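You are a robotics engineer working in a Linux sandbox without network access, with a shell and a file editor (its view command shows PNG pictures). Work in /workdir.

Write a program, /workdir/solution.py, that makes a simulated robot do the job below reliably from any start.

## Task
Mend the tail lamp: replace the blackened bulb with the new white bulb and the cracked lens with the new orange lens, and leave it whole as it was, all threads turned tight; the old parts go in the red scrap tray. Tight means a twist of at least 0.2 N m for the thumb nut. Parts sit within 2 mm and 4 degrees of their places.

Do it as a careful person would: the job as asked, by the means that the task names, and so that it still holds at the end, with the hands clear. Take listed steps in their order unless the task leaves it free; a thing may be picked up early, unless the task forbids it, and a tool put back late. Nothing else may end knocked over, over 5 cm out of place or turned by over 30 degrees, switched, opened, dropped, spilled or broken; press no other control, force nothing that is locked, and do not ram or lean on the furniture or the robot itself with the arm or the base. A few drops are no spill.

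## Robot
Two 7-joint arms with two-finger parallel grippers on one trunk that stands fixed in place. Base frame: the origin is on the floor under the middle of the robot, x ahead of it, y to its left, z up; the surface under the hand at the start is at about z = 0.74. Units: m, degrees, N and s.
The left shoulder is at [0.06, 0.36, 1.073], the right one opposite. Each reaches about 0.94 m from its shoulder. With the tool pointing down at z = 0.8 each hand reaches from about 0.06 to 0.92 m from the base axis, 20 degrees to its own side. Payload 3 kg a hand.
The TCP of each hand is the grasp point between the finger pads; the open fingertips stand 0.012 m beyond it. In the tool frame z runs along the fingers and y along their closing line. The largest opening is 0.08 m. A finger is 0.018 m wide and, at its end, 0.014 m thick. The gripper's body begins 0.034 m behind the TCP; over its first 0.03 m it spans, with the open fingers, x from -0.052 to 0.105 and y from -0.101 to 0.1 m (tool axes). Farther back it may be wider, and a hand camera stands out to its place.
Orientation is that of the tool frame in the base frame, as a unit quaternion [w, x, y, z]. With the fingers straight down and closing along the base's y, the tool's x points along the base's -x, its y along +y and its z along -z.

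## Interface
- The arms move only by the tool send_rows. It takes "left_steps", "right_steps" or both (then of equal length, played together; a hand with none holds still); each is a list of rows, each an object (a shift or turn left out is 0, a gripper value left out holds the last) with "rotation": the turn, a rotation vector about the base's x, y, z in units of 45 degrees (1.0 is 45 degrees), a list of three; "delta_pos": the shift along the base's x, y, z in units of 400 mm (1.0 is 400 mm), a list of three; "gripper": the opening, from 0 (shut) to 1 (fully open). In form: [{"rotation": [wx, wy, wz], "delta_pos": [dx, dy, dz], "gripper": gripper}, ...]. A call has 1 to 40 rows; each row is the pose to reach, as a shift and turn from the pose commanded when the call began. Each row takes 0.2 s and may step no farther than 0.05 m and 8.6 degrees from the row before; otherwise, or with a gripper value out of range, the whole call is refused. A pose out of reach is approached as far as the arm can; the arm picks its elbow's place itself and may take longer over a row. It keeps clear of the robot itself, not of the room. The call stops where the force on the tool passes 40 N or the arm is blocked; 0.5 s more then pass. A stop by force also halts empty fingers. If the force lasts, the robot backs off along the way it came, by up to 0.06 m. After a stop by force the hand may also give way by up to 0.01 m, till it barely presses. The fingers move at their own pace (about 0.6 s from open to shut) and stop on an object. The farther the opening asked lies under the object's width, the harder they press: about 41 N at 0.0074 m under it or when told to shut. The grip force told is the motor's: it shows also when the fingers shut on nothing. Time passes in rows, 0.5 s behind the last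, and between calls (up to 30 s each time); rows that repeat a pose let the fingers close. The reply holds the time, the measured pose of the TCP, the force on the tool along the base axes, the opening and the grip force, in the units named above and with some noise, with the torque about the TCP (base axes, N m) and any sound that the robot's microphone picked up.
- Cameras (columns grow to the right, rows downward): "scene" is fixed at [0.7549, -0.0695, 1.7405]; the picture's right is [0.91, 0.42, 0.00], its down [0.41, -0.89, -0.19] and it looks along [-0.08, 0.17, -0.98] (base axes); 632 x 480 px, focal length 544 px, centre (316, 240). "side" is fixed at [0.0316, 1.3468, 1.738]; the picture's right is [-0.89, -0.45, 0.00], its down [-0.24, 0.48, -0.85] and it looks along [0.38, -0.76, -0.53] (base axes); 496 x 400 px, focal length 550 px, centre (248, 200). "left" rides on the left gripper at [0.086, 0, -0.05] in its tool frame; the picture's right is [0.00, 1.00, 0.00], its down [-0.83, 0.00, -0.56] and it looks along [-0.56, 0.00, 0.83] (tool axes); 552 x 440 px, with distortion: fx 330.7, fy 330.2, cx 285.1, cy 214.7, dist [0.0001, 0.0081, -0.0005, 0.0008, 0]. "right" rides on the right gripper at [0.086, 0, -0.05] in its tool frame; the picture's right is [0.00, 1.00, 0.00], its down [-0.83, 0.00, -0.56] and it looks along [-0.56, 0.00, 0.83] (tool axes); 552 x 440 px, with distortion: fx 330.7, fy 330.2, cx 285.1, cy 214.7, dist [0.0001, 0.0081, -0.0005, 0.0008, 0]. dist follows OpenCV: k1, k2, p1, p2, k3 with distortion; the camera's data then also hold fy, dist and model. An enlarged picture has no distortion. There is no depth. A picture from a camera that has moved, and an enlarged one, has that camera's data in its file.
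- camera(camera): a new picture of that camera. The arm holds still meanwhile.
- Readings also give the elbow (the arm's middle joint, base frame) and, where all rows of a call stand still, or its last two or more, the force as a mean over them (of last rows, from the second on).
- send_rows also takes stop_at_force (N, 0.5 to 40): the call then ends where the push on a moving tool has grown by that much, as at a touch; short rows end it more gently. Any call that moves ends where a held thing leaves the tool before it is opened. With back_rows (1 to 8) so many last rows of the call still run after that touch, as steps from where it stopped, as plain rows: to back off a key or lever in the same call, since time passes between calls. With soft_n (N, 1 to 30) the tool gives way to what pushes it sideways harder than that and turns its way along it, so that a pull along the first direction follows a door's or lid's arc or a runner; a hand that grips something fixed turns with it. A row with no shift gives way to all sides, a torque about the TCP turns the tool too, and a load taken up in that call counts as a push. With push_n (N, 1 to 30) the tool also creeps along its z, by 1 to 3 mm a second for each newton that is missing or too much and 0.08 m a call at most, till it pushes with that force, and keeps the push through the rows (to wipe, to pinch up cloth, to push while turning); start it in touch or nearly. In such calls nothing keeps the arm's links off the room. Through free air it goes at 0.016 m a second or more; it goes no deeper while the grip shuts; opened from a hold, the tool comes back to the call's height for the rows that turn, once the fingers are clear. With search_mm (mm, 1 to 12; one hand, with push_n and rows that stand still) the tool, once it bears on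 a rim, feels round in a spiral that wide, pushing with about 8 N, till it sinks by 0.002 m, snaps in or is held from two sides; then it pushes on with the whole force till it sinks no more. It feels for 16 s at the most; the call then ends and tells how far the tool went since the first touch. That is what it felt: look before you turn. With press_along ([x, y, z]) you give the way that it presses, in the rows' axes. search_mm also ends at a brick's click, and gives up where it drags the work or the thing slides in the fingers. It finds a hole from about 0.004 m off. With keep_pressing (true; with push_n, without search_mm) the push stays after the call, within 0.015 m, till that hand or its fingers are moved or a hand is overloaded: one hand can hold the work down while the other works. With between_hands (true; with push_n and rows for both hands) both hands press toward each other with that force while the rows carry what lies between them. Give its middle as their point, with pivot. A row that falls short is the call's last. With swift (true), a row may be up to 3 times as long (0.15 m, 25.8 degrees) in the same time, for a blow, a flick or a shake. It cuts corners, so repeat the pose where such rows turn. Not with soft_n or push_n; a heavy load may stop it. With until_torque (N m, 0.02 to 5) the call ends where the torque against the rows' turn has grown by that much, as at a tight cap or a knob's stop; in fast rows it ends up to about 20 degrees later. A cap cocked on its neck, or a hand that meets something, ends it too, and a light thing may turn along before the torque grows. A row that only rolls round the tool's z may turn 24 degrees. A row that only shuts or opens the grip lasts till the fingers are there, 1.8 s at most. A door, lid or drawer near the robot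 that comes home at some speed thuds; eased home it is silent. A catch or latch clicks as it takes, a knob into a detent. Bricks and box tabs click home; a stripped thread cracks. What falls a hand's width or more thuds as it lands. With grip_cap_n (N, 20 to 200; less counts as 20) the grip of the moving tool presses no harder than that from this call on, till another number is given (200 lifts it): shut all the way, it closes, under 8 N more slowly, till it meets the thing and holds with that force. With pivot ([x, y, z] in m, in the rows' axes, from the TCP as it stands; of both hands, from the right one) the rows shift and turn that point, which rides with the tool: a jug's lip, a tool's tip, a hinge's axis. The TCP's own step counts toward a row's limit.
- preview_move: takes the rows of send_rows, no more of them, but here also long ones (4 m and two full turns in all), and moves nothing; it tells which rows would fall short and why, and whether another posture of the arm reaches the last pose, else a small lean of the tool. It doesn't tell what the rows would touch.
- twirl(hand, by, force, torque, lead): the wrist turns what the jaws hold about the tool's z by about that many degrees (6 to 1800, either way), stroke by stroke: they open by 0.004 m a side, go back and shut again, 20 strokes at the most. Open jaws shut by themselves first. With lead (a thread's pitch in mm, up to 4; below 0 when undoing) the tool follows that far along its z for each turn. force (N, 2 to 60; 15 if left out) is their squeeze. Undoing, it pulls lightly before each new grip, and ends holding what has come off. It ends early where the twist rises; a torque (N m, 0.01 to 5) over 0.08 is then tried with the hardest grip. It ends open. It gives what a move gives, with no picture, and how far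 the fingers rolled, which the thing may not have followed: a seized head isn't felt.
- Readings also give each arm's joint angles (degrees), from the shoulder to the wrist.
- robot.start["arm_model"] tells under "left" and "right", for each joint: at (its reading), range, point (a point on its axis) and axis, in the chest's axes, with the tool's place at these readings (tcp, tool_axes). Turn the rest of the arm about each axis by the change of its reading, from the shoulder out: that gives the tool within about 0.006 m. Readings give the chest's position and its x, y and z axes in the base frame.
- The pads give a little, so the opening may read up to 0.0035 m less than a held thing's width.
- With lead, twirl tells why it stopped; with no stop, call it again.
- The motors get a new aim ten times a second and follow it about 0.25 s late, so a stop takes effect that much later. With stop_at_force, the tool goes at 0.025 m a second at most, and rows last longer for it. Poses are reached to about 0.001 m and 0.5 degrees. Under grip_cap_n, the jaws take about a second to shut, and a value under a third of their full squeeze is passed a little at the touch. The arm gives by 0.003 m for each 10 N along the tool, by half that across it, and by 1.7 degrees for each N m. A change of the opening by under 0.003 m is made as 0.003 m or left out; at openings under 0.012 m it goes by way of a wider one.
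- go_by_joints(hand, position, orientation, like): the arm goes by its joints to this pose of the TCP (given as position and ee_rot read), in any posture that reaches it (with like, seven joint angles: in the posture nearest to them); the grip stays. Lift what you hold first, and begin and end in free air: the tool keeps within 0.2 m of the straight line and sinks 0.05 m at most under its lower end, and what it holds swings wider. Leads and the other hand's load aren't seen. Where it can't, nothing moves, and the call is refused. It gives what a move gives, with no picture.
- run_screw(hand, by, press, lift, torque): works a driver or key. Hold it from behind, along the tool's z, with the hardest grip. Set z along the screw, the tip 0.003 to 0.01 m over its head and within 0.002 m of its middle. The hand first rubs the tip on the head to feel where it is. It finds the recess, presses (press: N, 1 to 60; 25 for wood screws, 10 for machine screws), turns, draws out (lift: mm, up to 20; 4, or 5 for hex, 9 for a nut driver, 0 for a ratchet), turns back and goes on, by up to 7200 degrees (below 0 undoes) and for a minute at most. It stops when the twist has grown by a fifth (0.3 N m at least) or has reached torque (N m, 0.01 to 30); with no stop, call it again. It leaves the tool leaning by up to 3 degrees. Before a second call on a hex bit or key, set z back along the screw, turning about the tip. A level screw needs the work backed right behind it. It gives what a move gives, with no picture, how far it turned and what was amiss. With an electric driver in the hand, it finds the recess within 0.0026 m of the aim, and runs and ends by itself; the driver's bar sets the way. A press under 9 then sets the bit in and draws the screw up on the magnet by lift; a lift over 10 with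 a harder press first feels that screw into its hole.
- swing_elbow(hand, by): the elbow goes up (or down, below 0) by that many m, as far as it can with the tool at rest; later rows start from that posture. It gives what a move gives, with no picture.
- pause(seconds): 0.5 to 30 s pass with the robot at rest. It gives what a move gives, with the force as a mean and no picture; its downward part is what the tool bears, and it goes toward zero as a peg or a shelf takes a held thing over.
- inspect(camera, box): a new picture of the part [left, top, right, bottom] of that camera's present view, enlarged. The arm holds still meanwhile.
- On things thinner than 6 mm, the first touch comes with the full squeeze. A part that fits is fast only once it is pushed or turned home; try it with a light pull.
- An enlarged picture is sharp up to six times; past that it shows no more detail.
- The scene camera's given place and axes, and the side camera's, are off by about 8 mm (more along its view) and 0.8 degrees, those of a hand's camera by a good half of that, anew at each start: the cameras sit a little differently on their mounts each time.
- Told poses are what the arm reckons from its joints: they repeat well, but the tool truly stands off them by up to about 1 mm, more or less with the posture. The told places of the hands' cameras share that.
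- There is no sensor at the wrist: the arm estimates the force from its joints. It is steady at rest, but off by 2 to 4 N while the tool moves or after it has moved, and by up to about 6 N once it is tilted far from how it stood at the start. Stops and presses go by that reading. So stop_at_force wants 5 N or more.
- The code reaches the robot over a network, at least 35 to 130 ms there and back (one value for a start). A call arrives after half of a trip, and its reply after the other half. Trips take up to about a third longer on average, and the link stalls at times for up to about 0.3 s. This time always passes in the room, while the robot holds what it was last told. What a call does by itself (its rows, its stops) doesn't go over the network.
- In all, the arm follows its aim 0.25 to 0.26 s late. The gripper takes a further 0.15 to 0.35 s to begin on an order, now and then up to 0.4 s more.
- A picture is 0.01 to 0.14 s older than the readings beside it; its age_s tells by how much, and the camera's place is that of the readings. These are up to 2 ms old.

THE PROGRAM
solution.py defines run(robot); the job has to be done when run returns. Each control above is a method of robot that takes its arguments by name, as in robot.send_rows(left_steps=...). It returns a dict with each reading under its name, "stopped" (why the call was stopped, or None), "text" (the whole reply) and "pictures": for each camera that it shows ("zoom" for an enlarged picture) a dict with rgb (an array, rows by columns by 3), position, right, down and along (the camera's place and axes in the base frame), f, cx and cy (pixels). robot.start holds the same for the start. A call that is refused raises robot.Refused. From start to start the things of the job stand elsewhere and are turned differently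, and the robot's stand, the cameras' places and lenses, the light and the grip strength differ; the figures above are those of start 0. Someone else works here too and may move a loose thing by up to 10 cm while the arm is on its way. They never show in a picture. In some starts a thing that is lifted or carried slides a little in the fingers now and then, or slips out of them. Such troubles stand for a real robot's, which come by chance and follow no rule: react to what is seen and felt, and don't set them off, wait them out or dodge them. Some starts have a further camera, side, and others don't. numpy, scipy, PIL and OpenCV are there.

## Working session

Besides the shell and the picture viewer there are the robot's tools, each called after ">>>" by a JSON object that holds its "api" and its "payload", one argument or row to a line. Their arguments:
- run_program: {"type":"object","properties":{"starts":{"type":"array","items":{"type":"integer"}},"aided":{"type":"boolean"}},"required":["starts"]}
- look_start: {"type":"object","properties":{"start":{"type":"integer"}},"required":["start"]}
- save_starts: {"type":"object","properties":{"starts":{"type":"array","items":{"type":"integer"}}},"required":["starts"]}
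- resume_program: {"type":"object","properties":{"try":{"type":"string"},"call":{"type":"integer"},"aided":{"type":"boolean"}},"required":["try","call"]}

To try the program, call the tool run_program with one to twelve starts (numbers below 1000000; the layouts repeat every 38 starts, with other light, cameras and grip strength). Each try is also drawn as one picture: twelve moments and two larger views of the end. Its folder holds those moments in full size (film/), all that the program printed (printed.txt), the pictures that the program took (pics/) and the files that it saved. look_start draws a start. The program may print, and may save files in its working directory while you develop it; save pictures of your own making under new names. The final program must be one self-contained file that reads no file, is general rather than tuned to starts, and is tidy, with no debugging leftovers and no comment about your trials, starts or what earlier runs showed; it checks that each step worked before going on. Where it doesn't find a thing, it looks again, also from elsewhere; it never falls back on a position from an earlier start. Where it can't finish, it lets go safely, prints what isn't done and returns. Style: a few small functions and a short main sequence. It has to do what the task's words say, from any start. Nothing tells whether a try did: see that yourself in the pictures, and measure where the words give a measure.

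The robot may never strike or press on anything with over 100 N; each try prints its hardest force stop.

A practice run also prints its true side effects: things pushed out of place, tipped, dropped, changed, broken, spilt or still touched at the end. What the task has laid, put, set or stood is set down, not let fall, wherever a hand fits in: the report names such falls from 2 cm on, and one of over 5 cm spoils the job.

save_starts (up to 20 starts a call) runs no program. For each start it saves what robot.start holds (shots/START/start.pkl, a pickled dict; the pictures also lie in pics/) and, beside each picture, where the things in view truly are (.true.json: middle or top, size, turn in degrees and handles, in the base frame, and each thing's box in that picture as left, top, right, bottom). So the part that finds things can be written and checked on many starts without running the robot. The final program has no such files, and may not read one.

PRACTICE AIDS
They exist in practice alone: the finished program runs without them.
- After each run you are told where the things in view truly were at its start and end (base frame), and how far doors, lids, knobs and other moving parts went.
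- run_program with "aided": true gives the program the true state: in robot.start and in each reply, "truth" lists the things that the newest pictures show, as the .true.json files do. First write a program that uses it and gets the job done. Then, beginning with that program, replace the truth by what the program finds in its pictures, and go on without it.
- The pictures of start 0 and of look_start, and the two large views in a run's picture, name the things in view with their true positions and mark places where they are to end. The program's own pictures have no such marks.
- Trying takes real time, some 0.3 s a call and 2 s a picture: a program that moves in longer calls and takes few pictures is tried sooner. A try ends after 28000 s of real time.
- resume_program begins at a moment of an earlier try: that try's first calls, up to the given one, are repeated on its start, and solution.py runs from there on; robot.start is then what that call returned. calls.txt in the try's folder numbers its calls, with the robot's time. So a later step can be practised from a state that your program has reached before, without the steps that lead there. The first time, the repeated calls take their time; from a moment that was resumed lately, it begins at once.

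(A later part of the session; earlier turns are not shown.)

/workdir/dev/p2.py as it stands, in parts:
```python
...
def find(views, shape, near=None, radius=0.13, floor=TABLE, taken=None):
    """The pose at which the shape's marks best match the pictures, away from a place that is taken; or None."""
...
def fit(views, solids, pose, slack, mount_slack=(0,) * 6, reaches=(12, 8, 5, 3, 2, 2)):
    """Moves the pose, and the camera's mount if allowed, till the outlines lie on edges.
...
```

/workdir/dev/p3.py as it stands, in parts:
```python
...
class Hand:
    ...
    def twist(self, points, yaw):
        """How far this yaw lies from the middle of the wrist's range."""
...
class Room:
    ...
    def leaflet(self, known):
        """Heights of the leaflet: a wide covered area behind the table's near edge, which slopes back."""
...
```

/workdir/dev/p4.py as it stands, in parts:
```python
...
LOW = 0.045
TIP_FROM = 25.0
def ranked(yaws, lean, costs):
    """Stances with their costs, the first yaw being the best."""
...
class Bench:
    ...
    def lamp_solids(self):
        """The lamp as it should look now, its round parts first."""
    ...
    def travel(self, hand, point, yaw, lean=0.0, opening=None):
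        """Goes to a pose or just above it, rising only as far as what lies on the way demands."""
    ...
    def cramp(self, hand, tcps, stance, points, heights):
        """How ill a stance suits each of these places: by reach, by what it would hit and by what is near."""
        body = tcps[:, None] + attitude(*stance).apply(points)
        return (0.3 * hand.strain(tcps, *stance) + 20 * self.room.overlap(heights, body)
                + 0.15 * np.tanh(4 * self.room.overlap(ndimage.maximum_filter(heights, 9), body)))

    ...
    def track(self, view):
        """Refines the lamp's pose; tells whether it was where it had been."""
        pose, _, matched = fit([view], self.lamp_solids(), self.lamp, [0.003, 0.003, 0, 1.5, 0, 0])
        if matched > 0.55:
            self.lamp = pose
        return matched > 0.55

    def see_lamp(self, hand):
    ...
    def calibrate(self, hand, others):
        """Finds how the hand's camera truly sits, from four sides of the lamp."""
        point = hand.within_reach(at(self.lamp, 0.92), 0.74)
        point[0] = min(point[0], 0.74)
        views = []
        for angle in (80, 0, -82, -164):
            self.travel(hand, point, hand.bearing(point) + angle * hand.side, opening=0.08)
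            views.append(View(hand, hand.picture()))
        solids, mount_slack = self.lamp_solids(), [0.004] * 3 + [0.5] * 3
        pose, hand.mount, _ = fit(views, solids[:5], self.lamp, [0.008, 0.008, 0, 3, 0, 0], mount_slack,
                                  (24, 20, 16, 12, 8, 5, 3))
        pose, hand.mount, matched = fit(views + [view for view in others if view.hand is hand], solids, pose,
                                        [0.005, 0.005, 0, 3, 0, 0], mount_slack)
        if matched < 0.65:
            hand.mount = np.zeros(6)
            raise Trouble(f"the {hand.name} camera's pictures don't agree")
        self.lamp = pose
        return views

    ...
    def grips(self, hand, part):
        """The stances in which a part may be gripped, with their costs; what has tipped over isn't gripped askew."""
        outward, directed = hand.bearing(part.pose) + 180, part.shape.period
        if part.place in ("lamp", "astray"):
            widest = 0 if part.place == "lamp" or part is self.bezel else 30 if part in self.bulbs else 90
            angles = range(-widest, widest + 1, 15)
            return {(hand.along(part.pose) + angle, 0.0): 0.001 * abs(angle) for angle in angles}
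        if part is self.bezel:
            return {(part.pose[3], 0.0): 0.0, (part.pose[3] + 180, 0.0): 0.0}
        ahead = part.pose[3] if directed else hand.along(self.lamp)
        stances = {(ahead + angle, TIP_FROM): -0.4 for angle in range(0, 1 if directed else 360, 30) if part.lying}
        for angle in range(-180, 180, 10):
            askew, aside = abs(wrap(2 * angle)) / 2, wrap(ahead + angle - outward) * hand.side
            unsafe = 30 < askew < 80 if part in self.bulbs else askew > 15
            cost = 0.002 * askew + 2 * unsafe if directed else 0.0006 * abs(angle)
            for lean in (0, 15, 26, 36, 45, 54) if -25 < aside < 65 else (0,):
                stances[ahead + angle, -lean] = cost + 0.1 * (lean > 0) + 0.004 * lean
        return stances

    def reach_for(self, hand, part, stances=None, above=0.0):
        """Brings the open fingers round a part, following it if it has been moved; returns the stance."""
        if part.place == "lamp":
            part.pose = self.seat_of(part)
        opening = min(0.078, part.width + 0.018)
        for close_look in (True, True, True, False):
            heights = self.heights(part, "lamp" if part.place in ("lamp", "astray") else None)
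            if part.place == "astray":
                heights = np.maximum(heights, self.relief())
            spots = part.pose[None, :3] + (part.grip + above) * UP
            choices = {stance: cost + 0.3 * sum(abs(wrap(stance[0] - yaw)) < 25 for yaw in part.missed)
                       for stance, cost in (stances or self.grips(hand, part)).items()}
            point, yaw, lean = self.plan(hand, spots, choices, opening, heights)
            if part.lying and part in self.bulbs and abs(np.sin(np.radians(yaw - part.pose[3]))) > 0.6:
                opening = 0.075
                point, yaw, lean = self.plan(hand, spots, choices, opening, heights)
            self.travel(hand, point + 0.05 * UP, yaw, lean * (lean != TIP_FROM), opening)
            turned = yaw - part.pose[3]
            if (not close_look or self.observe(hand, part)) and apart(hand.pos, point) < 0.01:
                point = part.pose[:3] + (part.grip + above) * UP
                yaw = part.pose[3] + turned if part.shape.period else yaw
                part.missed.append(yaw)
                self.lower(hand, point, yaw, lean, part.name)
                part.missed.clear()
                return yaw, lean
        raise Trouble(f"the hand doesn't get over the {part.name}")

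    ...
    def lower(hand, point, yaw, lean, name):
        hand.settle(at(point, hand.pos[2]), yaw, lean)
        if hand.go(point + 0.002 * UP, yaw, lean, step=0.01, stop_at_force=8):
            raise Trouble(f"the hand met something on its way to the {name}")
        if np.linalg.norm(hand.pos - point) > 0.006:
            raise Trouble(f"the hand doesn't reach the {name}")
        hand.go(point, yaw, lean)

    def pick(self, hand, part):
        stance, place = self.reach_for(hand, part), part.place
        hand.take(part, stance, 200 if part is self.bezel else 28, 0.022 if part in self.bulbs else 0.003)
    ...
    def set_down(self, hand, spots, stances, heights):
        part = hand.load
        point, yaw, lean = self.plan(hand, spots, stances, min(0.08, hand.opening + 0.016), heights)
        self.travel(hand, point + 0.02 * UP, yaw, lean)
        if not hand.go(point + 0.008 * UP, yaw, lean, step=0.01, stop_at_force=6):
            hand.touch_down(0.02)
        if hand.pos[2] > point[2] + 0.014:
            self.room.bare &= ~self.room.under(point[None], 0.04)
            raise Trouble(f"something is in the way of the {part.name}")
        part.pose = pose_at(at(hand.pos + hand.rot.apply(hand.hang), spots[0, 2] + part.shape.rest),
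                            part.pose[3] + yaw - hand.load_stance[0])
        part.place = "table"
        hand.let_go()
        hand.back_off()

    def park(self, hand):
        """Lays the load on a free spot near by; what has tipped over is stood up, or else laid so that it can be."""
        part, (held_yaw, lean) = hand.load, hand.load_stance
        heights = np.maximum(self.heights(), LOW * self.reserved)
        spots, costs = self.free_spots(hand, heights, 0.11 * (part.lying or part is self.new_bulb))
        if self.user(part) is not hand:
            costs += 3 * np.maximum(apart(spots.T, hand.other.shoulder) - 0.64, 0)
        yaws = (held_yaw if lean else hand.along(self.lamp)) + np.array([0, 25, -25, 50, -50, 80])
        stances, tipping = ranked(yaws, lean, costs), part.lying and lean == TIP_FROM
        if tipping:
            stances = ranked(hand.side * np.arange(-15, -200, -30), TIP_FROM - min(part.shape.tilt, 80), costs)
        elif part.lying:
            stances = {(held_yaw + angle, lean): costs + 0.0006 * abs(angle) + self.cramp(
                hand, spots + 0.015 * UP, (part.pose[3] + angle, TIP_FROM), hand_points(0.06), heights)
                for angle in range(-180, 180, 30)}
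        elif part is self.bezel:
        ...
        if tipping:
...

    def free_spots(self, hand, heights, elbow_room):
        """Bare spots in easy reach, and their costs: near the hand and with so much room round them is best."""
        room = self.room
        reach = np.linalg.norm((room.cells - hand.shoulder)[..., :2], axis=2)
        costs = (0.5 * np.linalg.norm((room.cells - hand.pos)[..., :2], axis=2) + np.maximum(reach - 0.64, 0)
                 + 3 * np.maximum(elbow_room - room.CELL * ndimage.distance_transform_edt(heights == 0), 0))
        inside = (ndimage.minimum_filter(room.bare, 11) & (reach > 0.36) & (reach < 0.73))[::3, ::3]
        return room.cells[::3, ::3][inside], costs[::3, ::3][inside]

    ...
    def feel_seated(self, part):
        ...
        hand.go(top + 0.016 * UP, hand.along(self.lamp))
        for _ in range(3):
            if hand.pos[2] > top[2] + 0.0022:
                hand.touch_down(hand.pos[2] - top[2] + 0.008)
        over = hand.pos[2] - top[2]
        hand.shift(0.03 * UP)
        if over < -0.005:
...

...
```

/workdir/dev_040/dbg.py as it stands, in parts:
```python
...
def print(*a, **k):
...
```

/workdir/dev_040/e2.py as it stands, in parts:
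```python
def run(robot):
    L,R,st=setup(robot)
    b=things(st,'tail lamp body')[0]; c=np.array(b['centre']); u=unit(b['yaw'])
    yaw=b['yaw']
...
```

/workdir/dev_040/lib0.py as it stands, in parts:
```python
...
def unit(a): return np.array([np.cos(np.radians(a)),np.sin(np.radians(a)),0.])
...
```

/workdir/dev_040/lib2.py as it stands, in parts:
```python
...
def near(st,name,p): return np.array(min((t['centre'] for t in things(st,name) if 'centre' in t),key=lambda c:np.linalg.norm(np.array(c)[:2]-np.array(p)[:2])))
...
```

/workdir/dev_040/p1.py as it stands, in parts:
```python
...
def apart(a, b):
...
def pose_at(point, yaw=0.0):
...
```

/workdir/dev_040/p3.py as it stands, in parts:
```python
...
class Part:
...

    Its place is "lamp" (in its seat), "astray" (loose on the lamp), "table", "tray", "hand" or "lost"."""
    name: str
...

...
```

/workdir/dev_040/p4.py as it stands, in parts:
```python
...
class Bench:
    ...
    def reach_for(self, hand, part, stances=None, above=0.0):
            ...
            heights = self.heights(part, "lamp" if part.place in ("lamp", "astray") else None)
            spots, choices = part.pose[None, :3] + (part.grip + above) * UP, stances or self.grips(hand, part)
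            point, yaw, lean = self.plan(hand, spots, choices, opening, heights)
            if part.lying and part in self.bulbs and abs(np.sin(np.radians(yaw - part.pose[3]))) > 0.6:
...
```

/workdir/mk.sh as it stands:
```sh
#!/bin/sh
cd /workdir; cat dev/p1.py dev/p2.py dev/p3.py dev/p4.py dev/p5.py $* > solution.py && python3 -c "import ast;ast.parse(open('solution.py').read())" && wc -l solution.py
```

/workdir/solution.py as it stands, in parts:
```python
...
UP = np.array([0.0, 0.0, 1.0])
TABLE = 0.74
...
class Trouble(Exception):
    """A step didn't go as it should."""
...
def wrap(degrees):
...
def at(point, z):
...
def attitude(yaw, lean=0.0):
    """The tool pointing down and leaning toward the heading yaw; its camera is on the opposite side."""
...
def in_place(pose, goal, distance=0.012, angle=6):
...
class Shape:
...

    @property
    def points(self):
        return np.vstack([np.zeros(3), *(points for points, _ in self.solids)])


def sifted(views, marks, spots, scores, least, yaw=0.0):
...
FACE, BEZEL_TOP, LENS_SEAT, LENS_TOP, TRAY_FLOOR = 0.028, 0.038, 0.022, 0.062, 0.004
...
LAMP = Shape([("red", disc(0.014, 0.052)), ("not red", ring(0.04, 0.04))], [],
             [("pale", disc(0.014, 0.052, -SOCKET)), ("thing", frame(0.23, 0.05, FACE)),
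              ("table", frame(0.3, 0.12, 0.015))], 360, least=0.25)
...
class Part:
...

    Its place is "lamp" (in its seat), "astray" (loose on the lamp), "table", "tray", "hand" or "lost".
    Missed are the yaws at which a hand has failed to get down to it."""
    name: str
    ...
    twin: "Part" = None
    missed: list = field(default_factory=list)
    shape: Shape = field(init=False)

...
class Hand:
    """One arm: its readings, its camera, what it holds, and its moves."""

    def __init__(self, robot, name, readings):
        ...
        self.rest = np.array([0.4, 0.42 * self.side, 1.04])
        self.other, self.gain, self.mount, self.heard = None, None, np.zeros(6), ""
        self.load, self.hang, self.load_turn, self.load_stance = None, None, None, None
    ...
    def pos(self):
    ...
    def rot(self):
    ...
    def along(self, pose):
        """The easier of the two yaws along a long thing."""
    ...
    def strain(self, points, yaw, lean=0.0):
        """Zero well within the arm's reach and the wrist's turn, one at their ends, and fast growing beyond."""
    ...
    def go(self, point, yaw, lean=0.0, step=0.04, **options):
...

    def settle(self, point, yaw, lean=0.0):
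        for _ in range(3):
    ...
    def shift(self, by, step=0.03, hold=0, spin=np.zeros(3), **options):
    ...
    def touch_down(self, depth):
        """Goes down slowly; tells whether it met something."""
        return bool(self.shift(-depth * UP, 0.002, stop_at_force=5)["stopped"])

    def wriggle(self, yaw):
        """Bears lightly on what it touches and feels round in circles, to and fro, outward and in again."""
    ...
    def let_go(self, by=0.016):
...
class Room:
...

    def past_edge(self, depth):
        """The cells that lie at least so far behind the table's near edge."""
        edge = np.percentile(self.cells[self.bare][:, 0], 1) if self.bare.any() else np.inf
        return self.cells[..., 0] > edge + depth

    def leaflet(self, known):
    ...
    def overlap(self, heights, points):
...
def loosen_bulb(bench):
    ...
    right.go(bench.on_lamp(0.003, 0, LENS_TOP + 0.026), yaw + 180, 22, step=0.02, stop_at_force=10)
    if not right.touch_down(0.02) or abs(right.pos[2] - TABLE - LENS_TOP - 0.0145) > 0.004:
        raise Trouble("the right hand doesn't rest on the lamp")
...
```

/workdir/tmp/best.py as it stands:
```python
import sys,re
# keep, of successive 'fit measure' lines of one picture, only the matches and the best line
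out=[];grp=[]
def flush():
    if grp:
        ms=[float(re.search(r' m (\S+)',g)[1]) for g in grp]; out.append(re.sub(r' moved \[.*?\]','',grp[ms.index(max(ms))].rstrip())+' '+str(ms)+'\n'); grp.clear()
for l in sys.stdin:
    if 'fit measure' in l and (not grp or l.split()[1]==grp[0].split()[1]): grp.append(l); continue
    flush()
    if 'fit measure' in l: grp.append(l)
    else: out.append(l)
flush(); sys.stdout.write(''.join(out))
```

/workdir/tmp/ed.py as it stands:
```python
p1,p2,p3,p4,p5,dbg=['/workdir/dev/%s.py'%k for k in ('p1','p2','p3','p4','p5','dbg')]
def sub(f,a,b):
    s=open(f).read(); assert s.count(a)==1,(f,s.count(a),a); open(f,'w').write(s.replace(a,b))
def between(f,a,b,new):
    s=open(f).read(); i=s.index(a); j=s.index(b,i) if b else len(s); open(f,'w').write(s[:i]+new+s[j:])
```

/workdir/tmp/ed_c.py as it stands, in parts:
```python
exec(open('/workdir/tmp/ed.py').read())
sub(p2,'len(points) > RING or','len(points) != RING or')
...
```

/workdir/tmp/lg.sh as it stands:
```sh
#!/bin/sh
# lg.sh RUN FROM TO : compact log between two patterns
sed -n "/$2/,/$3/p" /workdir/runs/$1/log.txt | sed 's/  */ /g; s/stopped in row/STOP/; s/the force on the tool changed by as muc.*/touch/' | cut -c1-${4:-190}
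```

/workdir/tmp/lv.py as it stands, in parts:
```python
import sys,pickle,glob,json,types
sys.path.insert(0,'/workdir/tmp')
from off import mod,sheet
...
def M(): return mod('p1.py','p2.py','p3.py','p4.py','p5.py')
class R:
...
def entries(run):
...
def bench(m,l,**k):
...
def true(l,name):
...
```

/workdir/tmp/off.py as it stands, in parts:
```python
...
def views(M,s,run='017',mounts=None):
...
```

```bash
cd /workdir && tmp/lg.sh 043_start1151 "=====.*take_off" "=====.*scrap" 170 | python3 tmp/best.py | grep "plan\|take<\|clasp" ; tmp/lg.sh 043_start1151 "=====.*fit_bezel" "=====.*screw_on" 170 | python3 tmp/best.py | grep "plan\|clasp\|measure"; echo; tmp/lg.sh 043_start212 "=====.*loosen" "Trying" 170 | tail -7; echo; grep -h "fit track" runs/04[03]_start*/log.txt | awk '{for(i=1;i<=NF;i++) if($i=="m") print $(i+1)}' | sort -n | head -12 | tr '\n' ' '; grep -h "fit calibrate" runs/0[34]*_start*/log.txt | awk '{for(i=1;i<=NF;i++) if($i=="m") print $(i+1)}' | sort -n | head -20 | tr '\n' ' '
```

```text
 345.4 plan reach_for [0.5837 0.1142 0.7818] -466.5 0.0
 353.2 #115 l grip<clasp<take [0.5844 0.1142 0.7815] [-106.4 -0.2] F [-2.4, 0.9, -0.3] Tz 0.15 w 0.0567 j3 26 
 356.0 plan set_down [0.6454 0.5802 0.7535] -516.4 0.0
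 609.6 plan hook_clear [0.6454 0.5808 0.755 ] -516.4 0.0
 609.6 plan reach_for [0.6454 0.5808 0.7538] -336.4 0.0
 614.1 #285 fit measure bezel [0.6454 0.5811 0.74 ] [23.5 0. 0. ] m 0.98 ('ERR', [-0.6, -0.9], 0.745, -156.0, 0) [0.98]
 621.9 #291 l grip<clasp<take [0.6458 0.581 0.7539] [23.5 -0.2] F [-0.2, 1.1, 2.1] Tz 0.15 w 0.0567 j3 -10 

 415.7 #154 fit track lamp [0.6238 0.068 0.74 ] [-457.8 0. 0. ] m 0.83 moved [0.6 0.5 0. ] ('ERR', [-1.2, 0.0], 0.766, -98.0, 0) 
 421.0 #158 l go<lower<reach_for [0.6323 0.1296 0.7876] [-97.6 22. ] F [-1.9, -0.6, 4.0] Tz 0.16 w 0.0418 j3 19 
 423.9 #160 l grip<clasp<loosen_bulb [0.6323 0.1297 0.7849] [-98. 22.1] F [-0.4, -1.3, 3.2] Tz -0.03 w 0.0242 j3 19 
 427.0 #161 r go<loosen_bulb<attempt [ 0.6045 -0.0706 0.9096] [82.3 22.1] F [0.1, -1.6, 1.0] Tz 0.13 w 0.0002 j3 6 
 434.4 #162 r go<loosen_bulb<attempt [0.6238 0.0653 0.8285] [82.1 22.1] F [-0.2, -0.7, -0.2] Tz 0.08 w 0.0002 j3 15 
 435.9 #163 r shift<touch_down<loosen_bulb [0.6235 0.0652 0.8241] [82. 22.1] F [0.5, 0.1, 2.1] Tz 0.09 w 0.0002 j3 15 STOP 4 (right hand): touch
Trying to loosen the blackened bulb: the right hand doesn't rest on the lamp

0.52 0.58 0.64 0.64 0.65 0.65 0.66 0.66 0.66 0.66 0.66 0.66 0.18 0.21 0.21 0.23 0.23 0.25 0.26 0.29 0.29 0.29 0.29 0.30 0.30 0.30 0.31 0.31 0.32 0.43 0.43 0.44 
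```

```bash
cd /workdir && grep "fit track" runs/04[03]_start*/log.txt | grep "m 0.[0-5]\|m 0.6[0-4]" | sed 's/  */ /g' | cut -c1-170; cat > tmp/c1.py <<'E'
import sys; sys.path.insert(0,'/workdir/tmp')
from lv import *
from multiprocessing import Pool
m=M()
def job(run):
    try: log=entries(run)
    except Exception as e: return []
    out=[]; i=0
    while i+4<=len(log) and log[i]['n']<130:
        g=log[i:i+4]
        if g[0]['lamp'] is not None and all(l['hand']==g[0]['hand'] and np.linalg.norm(l['pos']-g[0]['pos'])<0.01 and not l['mount'].any() for l in g) and g[0]['pos'][2]<1.0:
            i+=4; b,h,_=bench(m,g[0]); views=[]
            for l in g:
                v=bench(m,l)[2]; v.hand=h; views.append(v)
            t=true(g[1],'tail lamp body') or true(g[0],'tail lamp body'); t=t[0]['centre']
            solids=b.lamp_solids(); ms=[0.004]*3+[0.5]*3; res=[]
            seen=[p for v in views if (p:=m.find([v],m.LAMP,b.lamp,0.04)) is not None]
            mean=m.pose_at(np.mean(seen,0),b.lamp[3]) if seen else b.lamp
            for start in (b.lamp,mean):
                h.mount=np.zeros(6)
                pose,h.mount,m1=m.fit(views,solids[:5],start,[0.008,0.008,0,3,0,0],ms,(24,20,16,12,8,5,3))
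                pose,h.mount,m2=m.fit(views,solids,pose,[0.005,0.005,0,3,0,0],ms)
                res.append((round(1000*m.apart(start,t),1),round(m1,2),round(m2,2),round(1000*m.apart(pose,t),1)))
            out.append((run,h.name,len(seen),*res))
        else: i+=1
    return out
runs=[d[5:] for d in sorted(glob.glob('runs/0[34]*_start*')) if glob.glob(d+'/state_00_*') and glob.glob(d+'/state_01_*') and d[5:8] not in ('035','036','037','038','039','041')]
with Pool(6) as p: R=[r for x in p.map(job,runs) for r in x]
print(len(R), 'old ok',sum(r[3][2]>0.65 for r in R),'new ok',sum(r[4][2]>0.65 for r in R))
for r in R:
    if min(r[3][1],r[4][1])<0.6 or min(r[3][2],r[4][2])<0.7: print(r[:3],[tuple(map(float,x)) for x in r[3:]])
print('start err old',np.percentile([r[3][0] for r in R],[50,90,100]),'new',np.percentile([r[4][0] for r in R],[50,90,100]))
E
nproc; time python3 tmp/c1.py
```

```text
runs/040_start34/log.txt: 883.9 #404 fit track lamp [0.5823 0.1697 0.74 ] [-426.9 0. 0. ] m 0.52 moved [1.8 4. 0. ] ('ERR', [4.3, -4.3], 0.766, -67.0, 0) 
runs/043_start1152/log.txt: 977.7 #430 fit track lamp [0.6407 0.0497 0.74 ] [-105.6 0. 0. ] m 0.64 moved [ 0.2 -0.3 0. ] ('ERR', [-1.3, -0.3], 0.766, -106.0, 0) 
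runs/043_start1152/log.txt: 999.3 #444 fit track lamp [0.7606 0.1194 0.74 ] [253.8 0. 0. ] m 0.64 moved [-2.2 0.3 0. ] ('ERR', [-1.4, 0.4], 0.766, -106.0, 0) 
runs/043_start1153/log.txt: 870.1 #406 fit track lamp [0.6713 0.0353 0.74 ] [-448.8 0. 0. ] m 0.58 moved [-0.1 -0.3 0. ] ('ERR', [0.3, -1.7], 0.766, -89.0, 0) 
2
78 old ok 70 new ok 73
('034_start24', 'right', 1) [(193.9, 0.32, 0.24, 212.4), (192.7, 0.35, 0.19, 211.6)]
('034_start24', 'right', 1) [(218.8, 0.3, 0.18, 219.8), (192.8, 0.25, 0.15, 189.1)]
('034_start24', 'right', 1) [(195.4, 0.32, 0.25, 213.8), (192.8, 0.32, 0.18, 211.7)]
('034_start24', 'right', 1) [(194.7, 0.3, 0.23, 212.8), (186.2, 0.2, 0.16, 198.9)]
('034_start24', 'right', 1) [(195.0, 0.31, 0.19, 211.4), (197.9, 0.36, 0.21, 208.4)]
('043_start1148', 'right', 4) [(14.7, 0.29, 0.43, 9.3), (3.9, 0.86, 0.92, 0.4)]
('043_start1148', 'right', 4) [(15.2, 0.3, 0.45, 9.5), (4.3, 0.88, 0.93, 0.4)]
('043_start1148', 'right', 4) [(14.3, 0.29, 0.44, 9.8), (4.0, 0.86, 0.92, 0.5)]
start err old [  2.    12.27 218.8 ] new [  2.7   7.1 197.9]
real	0m26.960s
user	0m51.320s
sys	0m0.801s
```

```bash
cd /workdir && cat > tmp/c2.py <<'E'
import sys; sys.path.insert(0,'/workdir/tmp')
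from lv import *
from multiprocessing import Pool
m=M()
def job(run):
    log=entries(run); out=[]; rng=np.random.default_rng(len(run)+len(log))
    for l in log:
        if l['load'] and l['load'][0]<2:
            b,h,v=bench(m,l); lamp=b.lamp.copy(); solids=b.lamp_solids()
            p,_,good=m.fit([v],solids,lamp,[0.003,0.003,0,1.5,0,0]); out.append((1,good,m.apart(p,lamp),0))
            for k in range(10):
                d=rng.uniform(0.008,0.1); a=lamp[3]+rng.choice([0,180])+rng.normal()*3 if k<5 else rng.uniform(0,360)
                s=lamp+m.pose_at(d*m.unit(a)); q,_,bad=m.fit([v],solids,s,[0.003,0.003,0,1.5,0,0])
                if m.apart(q,p)>0.003: out.append((0,bad,m.apart(q,s),k<5))
    return out
runs=[d[5:] for d in sorted(glob.glob('runs/04[03]_start*'))]
with Pool(2) as p: R=np.array([r for x in p.map(job,runs) for r in x],float)
g,b=R[R[:,0]==1],R[R[:,0]==0]
print(len(g),'good',np.sort(g[:,1])[:10],'moved',np.percentile(g[:,2],[50,90,100]))
for ax in (1,0):
    x=b[b[:,3]==ax]; print('bad along' if ax else 'bad any',len(x),np.sort(x[:,1])[::-1][:10],'unmoved',np.sort(x[x[:,2]<0.0015][:,1])[::-1][:10])
E
python3 tmp/c2.py
```

```text
45 good [0.5779 0.65   0.6597 0.6766 0.6833 0.7005 0.7019 0.7071 0.7093 0.7117] moved [0.0006 0.001  0.0019]
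bad along 225 [0.6506 0.6416 0.6237 0.6005 0.597  0.5967 0.5949 0.5833 0.5822 0.5822] unmoved [0.6506 0.6416 0.5808 0.5536 0.5441 0.5021 0.5    0.4848 0.4586 0.4403]
bad any 225 [0.5171 0.4859 0.4643 0.4462 0.4454 0.411  0.3792 0.3692 0.35   0.3485] unmoved [0.35   0.297  0.2254 0.1896 0.1893 0.1828 0.1789 0.1778 0.1551 0.1547]
```

```bash
cd /workdir && python3 - <<'E'
exec(open('/workdir/tmp/ed.py').read())
# missed stances belong to the hand
sub(p3, '''    missed: list = field(default_factory=list)
''', '')
sub(p3, '''"tray", "hand" or "lost".
    Missed are the yaws at which a hand has failed to get down to it."""''', '''"tray", "hand" or "lost"."""''')
sub(p3, '''    """One arm: its readings, its camera, what it holds, and its moves."""''',
        '''    """One arm: its readings, its camera, what it holds, the yaws at which it has just failed, and its moves."""''')
sub(p3, '''        self.other, self.gain, self.mount, self.heard = None, None, np.zeros(6), ""''',
        '''        self.other, self.gain, self.mount, self.heard, self.missed = None, None, np.zeros(6), "", []''')
sub(p4, '''        return (0.3 * hand.strain(tcps, *stance) + 20 * self.room.overlap(heights, body)
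''', '''        misses = sum(abs(wrap(stance[0] - yaw)) < 25 for yaw in hand.missed)
        return (0.3 * (misses + hand.strain(tcps, *stance)) + 20 * self.room.overlap(heights, body)
''')
sub(p4, '''"""How ill a stance suits each of these places: by reach, by what it would hit and by what is near."""''',
        '''"""How ill a stance suits each of these places: by misses, reach, what it would hit and what is near."""''')
sub(p4, '''            spots = part.pose[None, :3] + (part.grip + above) * UP
            choices = {stance: cost + 0.3 * sum(abs(wrap(stance[0] - yaw)) < 25 for yaw in part.missed)
                       for stance, cost in (stances or self.grips(hand, part)).items()}
''', '''            spots, choices = part.pose[None, :3] + (part.grip + above) * UP, stances or self.grips(hand, part)
''')
sub(p4, '''                part.missed.append(yaw)
                self.lower(hand, point, yaw, lean, part.name)
                part.missed.clear()
''', '''                self.lower(hand, point, yaw, lean, part.name)
''')
sub(p4, '''        hand.settle(at(point, hand.pos[2]), yaw, lean)
        if hand.go(point + 0.002 * UP''', '''        hand.missed.append(yaw)
        hand.settle(at(point, hand.pos[2]), yaw, lean)
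        if hand.go(point + 0.002 * UP''')
sub(p4, '''        hand.go(point, yaw, lean)

    def pick(''', '''        hand.go(point, yaw, lean)
        hand.missed.clear()

    def pick(''')
sub(p4, '''        self.travel(hand, point + 0.02 * UP, yaw, lean)
        if not hand.go(point + 0.008 * UP, yaw, lean, step=0.01, stop_at_force=6):
            hand.touch_down(0.02)
        if hand.pos[2] > point[2] + 0.014:
''', '''        self.travel(hand, point + 0.02 * UP, yaw, lean)
        touched = hand.go(point + 0.008 * UP, yaw, lean, step=0.01, stop_at_force=6)
        if not touched and not hand.stands_at(point + 0.008 * UP, yaw, lean):
            hand.missed.append(yaw)
            raise Trouble(f"the hand doesn't reach the place for the {part.name}")
        if hand.feel_for(point[2], 0.004, 0.012) > 0.014:
''')
sub(p4, '''        part.place = "table"
        hand.let_go()
''', '''        part.place = "table"
        hand.missed.clear()
        hand.let_go()
''')
sub(p3, '''    def wriggle(self, yaw):''', '''    def feel_for(self, level, margin, beyond=0.008):
        """Feels down for a level, anew if it is stopped too high; returns how far over the level it ends."""
        for _ in range(2):
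            if self.pos[2] > level + margin:
                self.touch_down(self.pos[2] - level + beyond)
        return self.pos[2] - level

    def wriggle(self, yaw):''')
sub(p3, '''    def settle(self, point, yaw, lean=0.0):''', '''    def stands_at(self, point, yaw, lean):
        askance = np.degrees((attitude(yaw, lean) * self.rot.inv()).magnitude())
        return np.linalg.norm(point - self.pos) < 0.006 and askance < 2

    def settle(self, point, yaw, lean=0.0):''')
sub(p4, '''        for _ in range(3):
            if hand.pos[2] > top[2] + 0.0022:
                hand.touch_down(hand.pos[2] - top[2] + 0.008)
        over = hand.pos[2] - top[2]
''', '''        over = hand.feel_for(top[2], 0.0022)
''')
sub(p5, '''    if not right.touch_down(0.02) or abs(right.pos[2] - TABLE - LENS_TOP - 0.0145) > 0.004:''',
        '''    if abs(right.feel_for(TABLE + LENS_TOP + 0.0145, 0.004)) > 0.004:''')
sub(p3, '''        """Goes down slowly; tells whether it met something."""
        return bool(self.shift(-depth * UP, 0.002, stop_at_force=5)["stopped"])''',
'''        """Goes down slowly till it meets something."""
        self.shift(-depth * UP, 0.002, stop_at_force=5)''')
# calibration start
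sub(p4, '''        solids, mount_slack = self.lamp_solids(), [0.004] * 3 + [0.5] * 3
        pose, hand.mount, _ = fit(views, solids[:5], self.lamp, [0.008, 0.008, 0, 3, 0, 0], mount_slack,
                                  (24, 20, 16, 12, 8, 5, 3))
''', '''        sightings = [pose for view in views if (pose := find([view], LAMP, self.lamp, 0.04)) is not None]
        pose = pose_at(np.mean(sightings or [self.lamp], 0), self.lamp[3])
        solids, mount_slack = self.lamp_solids(), [0.004] * 3 + [0.5] * 3
        pose, hand.mount, _ = fit(views, solids[:5], pose, [0.008, 0.008, 0, 3, 0, 0], mount_slack,
                                  (24, 20, 16, 12, 8, 5, 3))
''')
# tracking
sub(p4, '''        if matched > 0.55:
            self.lamp = pose
        return matched > 0.55
''', '''        found = matched > (0.45 if in_place(pose, self.lamp, 0.0015, 0.7) else 0.55)
        if found:
            self.lamp = pose
        return found
''')
# bezel direction
sub(p4, '''            return {(part.pose[3], 0.0): 0.0, (part.pose[3] + 180, 0.0): 0.0}''',
'''            as_before = part.pose[3] + hand.along(self.lamp) - self.lamp[3]
            return {(as_before, 0.0): 0.0, (as_before + 180, 0.0): 0.6}''')
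# table edge
sub(p3, '''    def past_edge(self, depth):
        """The cells that lie at least so far behind the table's near edge."""
        edge = np.percentile(self.cells[self.bare][:, 0], 1) if self.bare.any() else np.inf
        return self.cells[..., 0] > edge + depth
''', '''    @property
    def inland(self):
        """How far each cell lies behind the table's near edge."""
        return self.cells[..., 0] - (np.percentile(self.cells[self.bare][:, 0], 1) if self.bare.any() else np.inf)
''')
import re
for f in (p3,p4,p5):
    s=open(f).read()
    s=re.sub(r'~((?:self\.)?(?:room\.)?)past_edge\(([\d.]+)\)', r'(\1inland < \2)', s)
    s=re.sub(r'((?:self\.)?(?:room\.)?)past_edge\(([\d.]+)\)', r'(\1inland > \2)', s)
    open(f,'w').write(s)
between(p4, '''    def free_spots(''', '''        inside = (ndimage''', '''    def free_spots(self, hand, heights, rolls):
        """Bare spots in easy reach, and their costs; what may roll wants more room round it and to the table's edge."""
        room = self.room
        reach, gaps = np.linalg.norm((room.cells - hand.shoulder)[..., :2], axis=2), ndimage.distance_transform_edt(heights == 0)
        costs = (0.5 * np.linalg.norm((room.cells - hand.pos)[..., :2], axis=2) + np.maximum(reach - 0.64, 0)
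                 + 3 * np.maximum(0.11 * rolls - room.CELL * gaps, 0) + 4 * np.maximum(0.08 + 0.05 * rolls - room.inland, 0))
''')
sub(p4, '''self.free_spots(hand, heights, 0.11 * (part.lying or part is self.new_bulb))''', '''self.free_spots(hand, heights, part.lying or part is self.new_bulb)''')
sub(p4, '''        reach, gaps = np.linalg.norm((room.cells - hand.shoulder)[..., :2], axis=2), ndimage.distance_transform_edt(heights == 0)
''', '''        reach = np.linalg.norm((room.cells - hand.shoulder)[..., :2], axis=2)
''')
sub(p4, '''                 + 3 * np.maximum(0.11 * rolls - room.CELL * gaps, 0) + 4 * np.maximum(0.08 + 0.05 * rolls - room.inland, 0))
''', '''                 + 3 * np.maximum(0.11 * rolls - room.CELL * ndimage.distance_transform_edt(heights == 0), 0)
                 + 4 * np.maximum(0.08 + 0.05 * rolls - room.inland, 0))
''')
sub(p4, '''TIP_FROM - min(part.shape.tilt, 80), costs)''', '''TIP_FROM - min(part.shape.tilt, 80), costs)''')
E
grep -n "inland\|touch_down" dev/p[345].py; sed -n '/def set_down/,/def free_spots/p' dev/p4.py; ./mk.sh; awk 'length > 120' solution.py
```

```text
dev/p3.py:236:    def touch_down(self, depth):
dev/p3.py:244:                self.touch_down(self.pos[2] - level + beyond)
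dev/p3.py:354:    def inland(self):
dev/p3.py:360:        covered_area = ~self.bare & ~known & (self.inland > 0.2)
dev/p4.py:73:        heights = np.maximum(LOW * ((room.inland > 0.005) & ~room.bare & ~known), room.leaflet(known))
dev/p4.py:349:            heights = np.maximum(heights, 0.02 * (self.room.inland < 0.01))
dev/p4.py:360:                 + 4 * np.maximum(0.08 + 0.05 * rolls - room.inland, 0))
dev/p4.py:373:        heights = np.maximum(self.heights(part), 0.02 * (self.room.inland < 0.01))
dev/p4.py:421:            hand.touch_down(entry + 0.009)
dev/p5.py:23:    heights = np.maximum(bench.heights("lamp", bench.new_lens, bench.new_bulb), LOW * (room.inland < 0.01))
dev/p5.py:200:            hand.touch_down(0.024)
dev/p5.py:221:            hand.touch_down(hand.pos[2] - point[2] + 0.004)
    def set_down(self, hand, spots, stances, heights):
        part = hand.load
        point, yaw, lean = self.plan(hand, spots, stances, min(0.08, hand.opening + 0.016), heights)
        self.travel(hand, point + 0.02 * UP, yaw, lean)
        touched = hand.go(point + 0.008 * UP, yaw, lean, step=0.01, stop_at_force=6)
        if not touched and not hand.stands_at(point + 0.008 * UP, yaw, lean):
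            hand.missed.append(yaw)
            raise Trouble(f"the hand doesn't reach the place for the {part.name}")
        if hand.feel_for(point[2], 0.004, 0.012) > 0.014:
            self.room.bare &= ~self.room.under(point[None], 0.04)
            raise Trouble(f"something is in the way of the {part.name}")
        part.pose = pose_at(at(hand.pos + hand.rot.apply(hand.hang), spots[0, 2] + part.shape.rest),
                            part.pose[3] + yaw - hand.load_stance[0])
        part.place = "table"
        hand.missed.clear()
        hand.let_go()
        hand.back_off()

    def park(self, hand):
        """Lays the load on a free spot near by; what has tipped over is stood up, or else laid so that it can be."""
        part, (held_yaw, lean) = hand.load, hand.load_stance
        heights = np.maximum(self.heights(), LOW * self.reserved)
        spots, costs = self.free_spots(hand, heights, part.lying or part is self.new_bulb)
        if self.user(part) is not hand:
            costs += 3 * np.maximum(apart(spots.T, hand.other.shoulder) - 0.64, 0)
        yaws = (held_yaw if lean else hand.along(self.lamp)) + np.array([0, 25, -25, 50, -50, 80])
        stances, tipping = ranked(yaws, lean, costs), part.lying and lean == TIP_FROM
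        if tipping:
            stances = ranked(hand.side * np.arange(-15, -200, -30), TIP_FROM - min(part.shape.tilt, 80), costs)
        elif part.lying:
            stances = {(held_yaw + angle, lean): costs + 0.0006 * abs(angle) + self.cramp(
                hand, spots + 0.015 * UP, (part.pose[3] + angle, TIP_FROM), hand_points(0.06), heights)
                for angle in range(-180, 180, 30)}
        elif part is self.bezel:
            heights = np.maximum(heights, 0.02 * (self.room.inland < 0.01))
        self.set_down(hand, spots, stances, heights)
        if tipping:
            part.shape, part.pose[2] = part.shapes[0], TABLE + part.shapes[0].rest

    def free_spots(self, hand, heights, rolls):
1496 solution.py
```

```bash
cd /workdir && python3 - <<'E'
exec(open('/workdir/tmp/ed.py').read())
sub(p4, '''            stances = ranked(hand.side * np.arange(-15, -200, -30), TIP_FROM - min(part.shape.tilt, 80), costs)
''', '''            stances = {(yaw, TIP_FROM - min(part.shape.tilt, 80)):
                       costs + 0.0004 * abs(yaw) + 0.015 * np.maximum(abs(hand.twist(spots, yaw)) - 105, 0)
                       for yaw in hand.side * np.arange(-15, -200, -30)}
''')
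sub(p4, "heights = np.maximum(LOW * ((room.inland > 0.005) & ~room.bare & ~known), room.leaflet(known))", "heights = np.maximum(LOW * (~room.bare & ~known & (room.inland > 0.005)), room.leaflet(known))")
E
./mk.sh dev/dbg.py
```

```text
1611 solution.py
```

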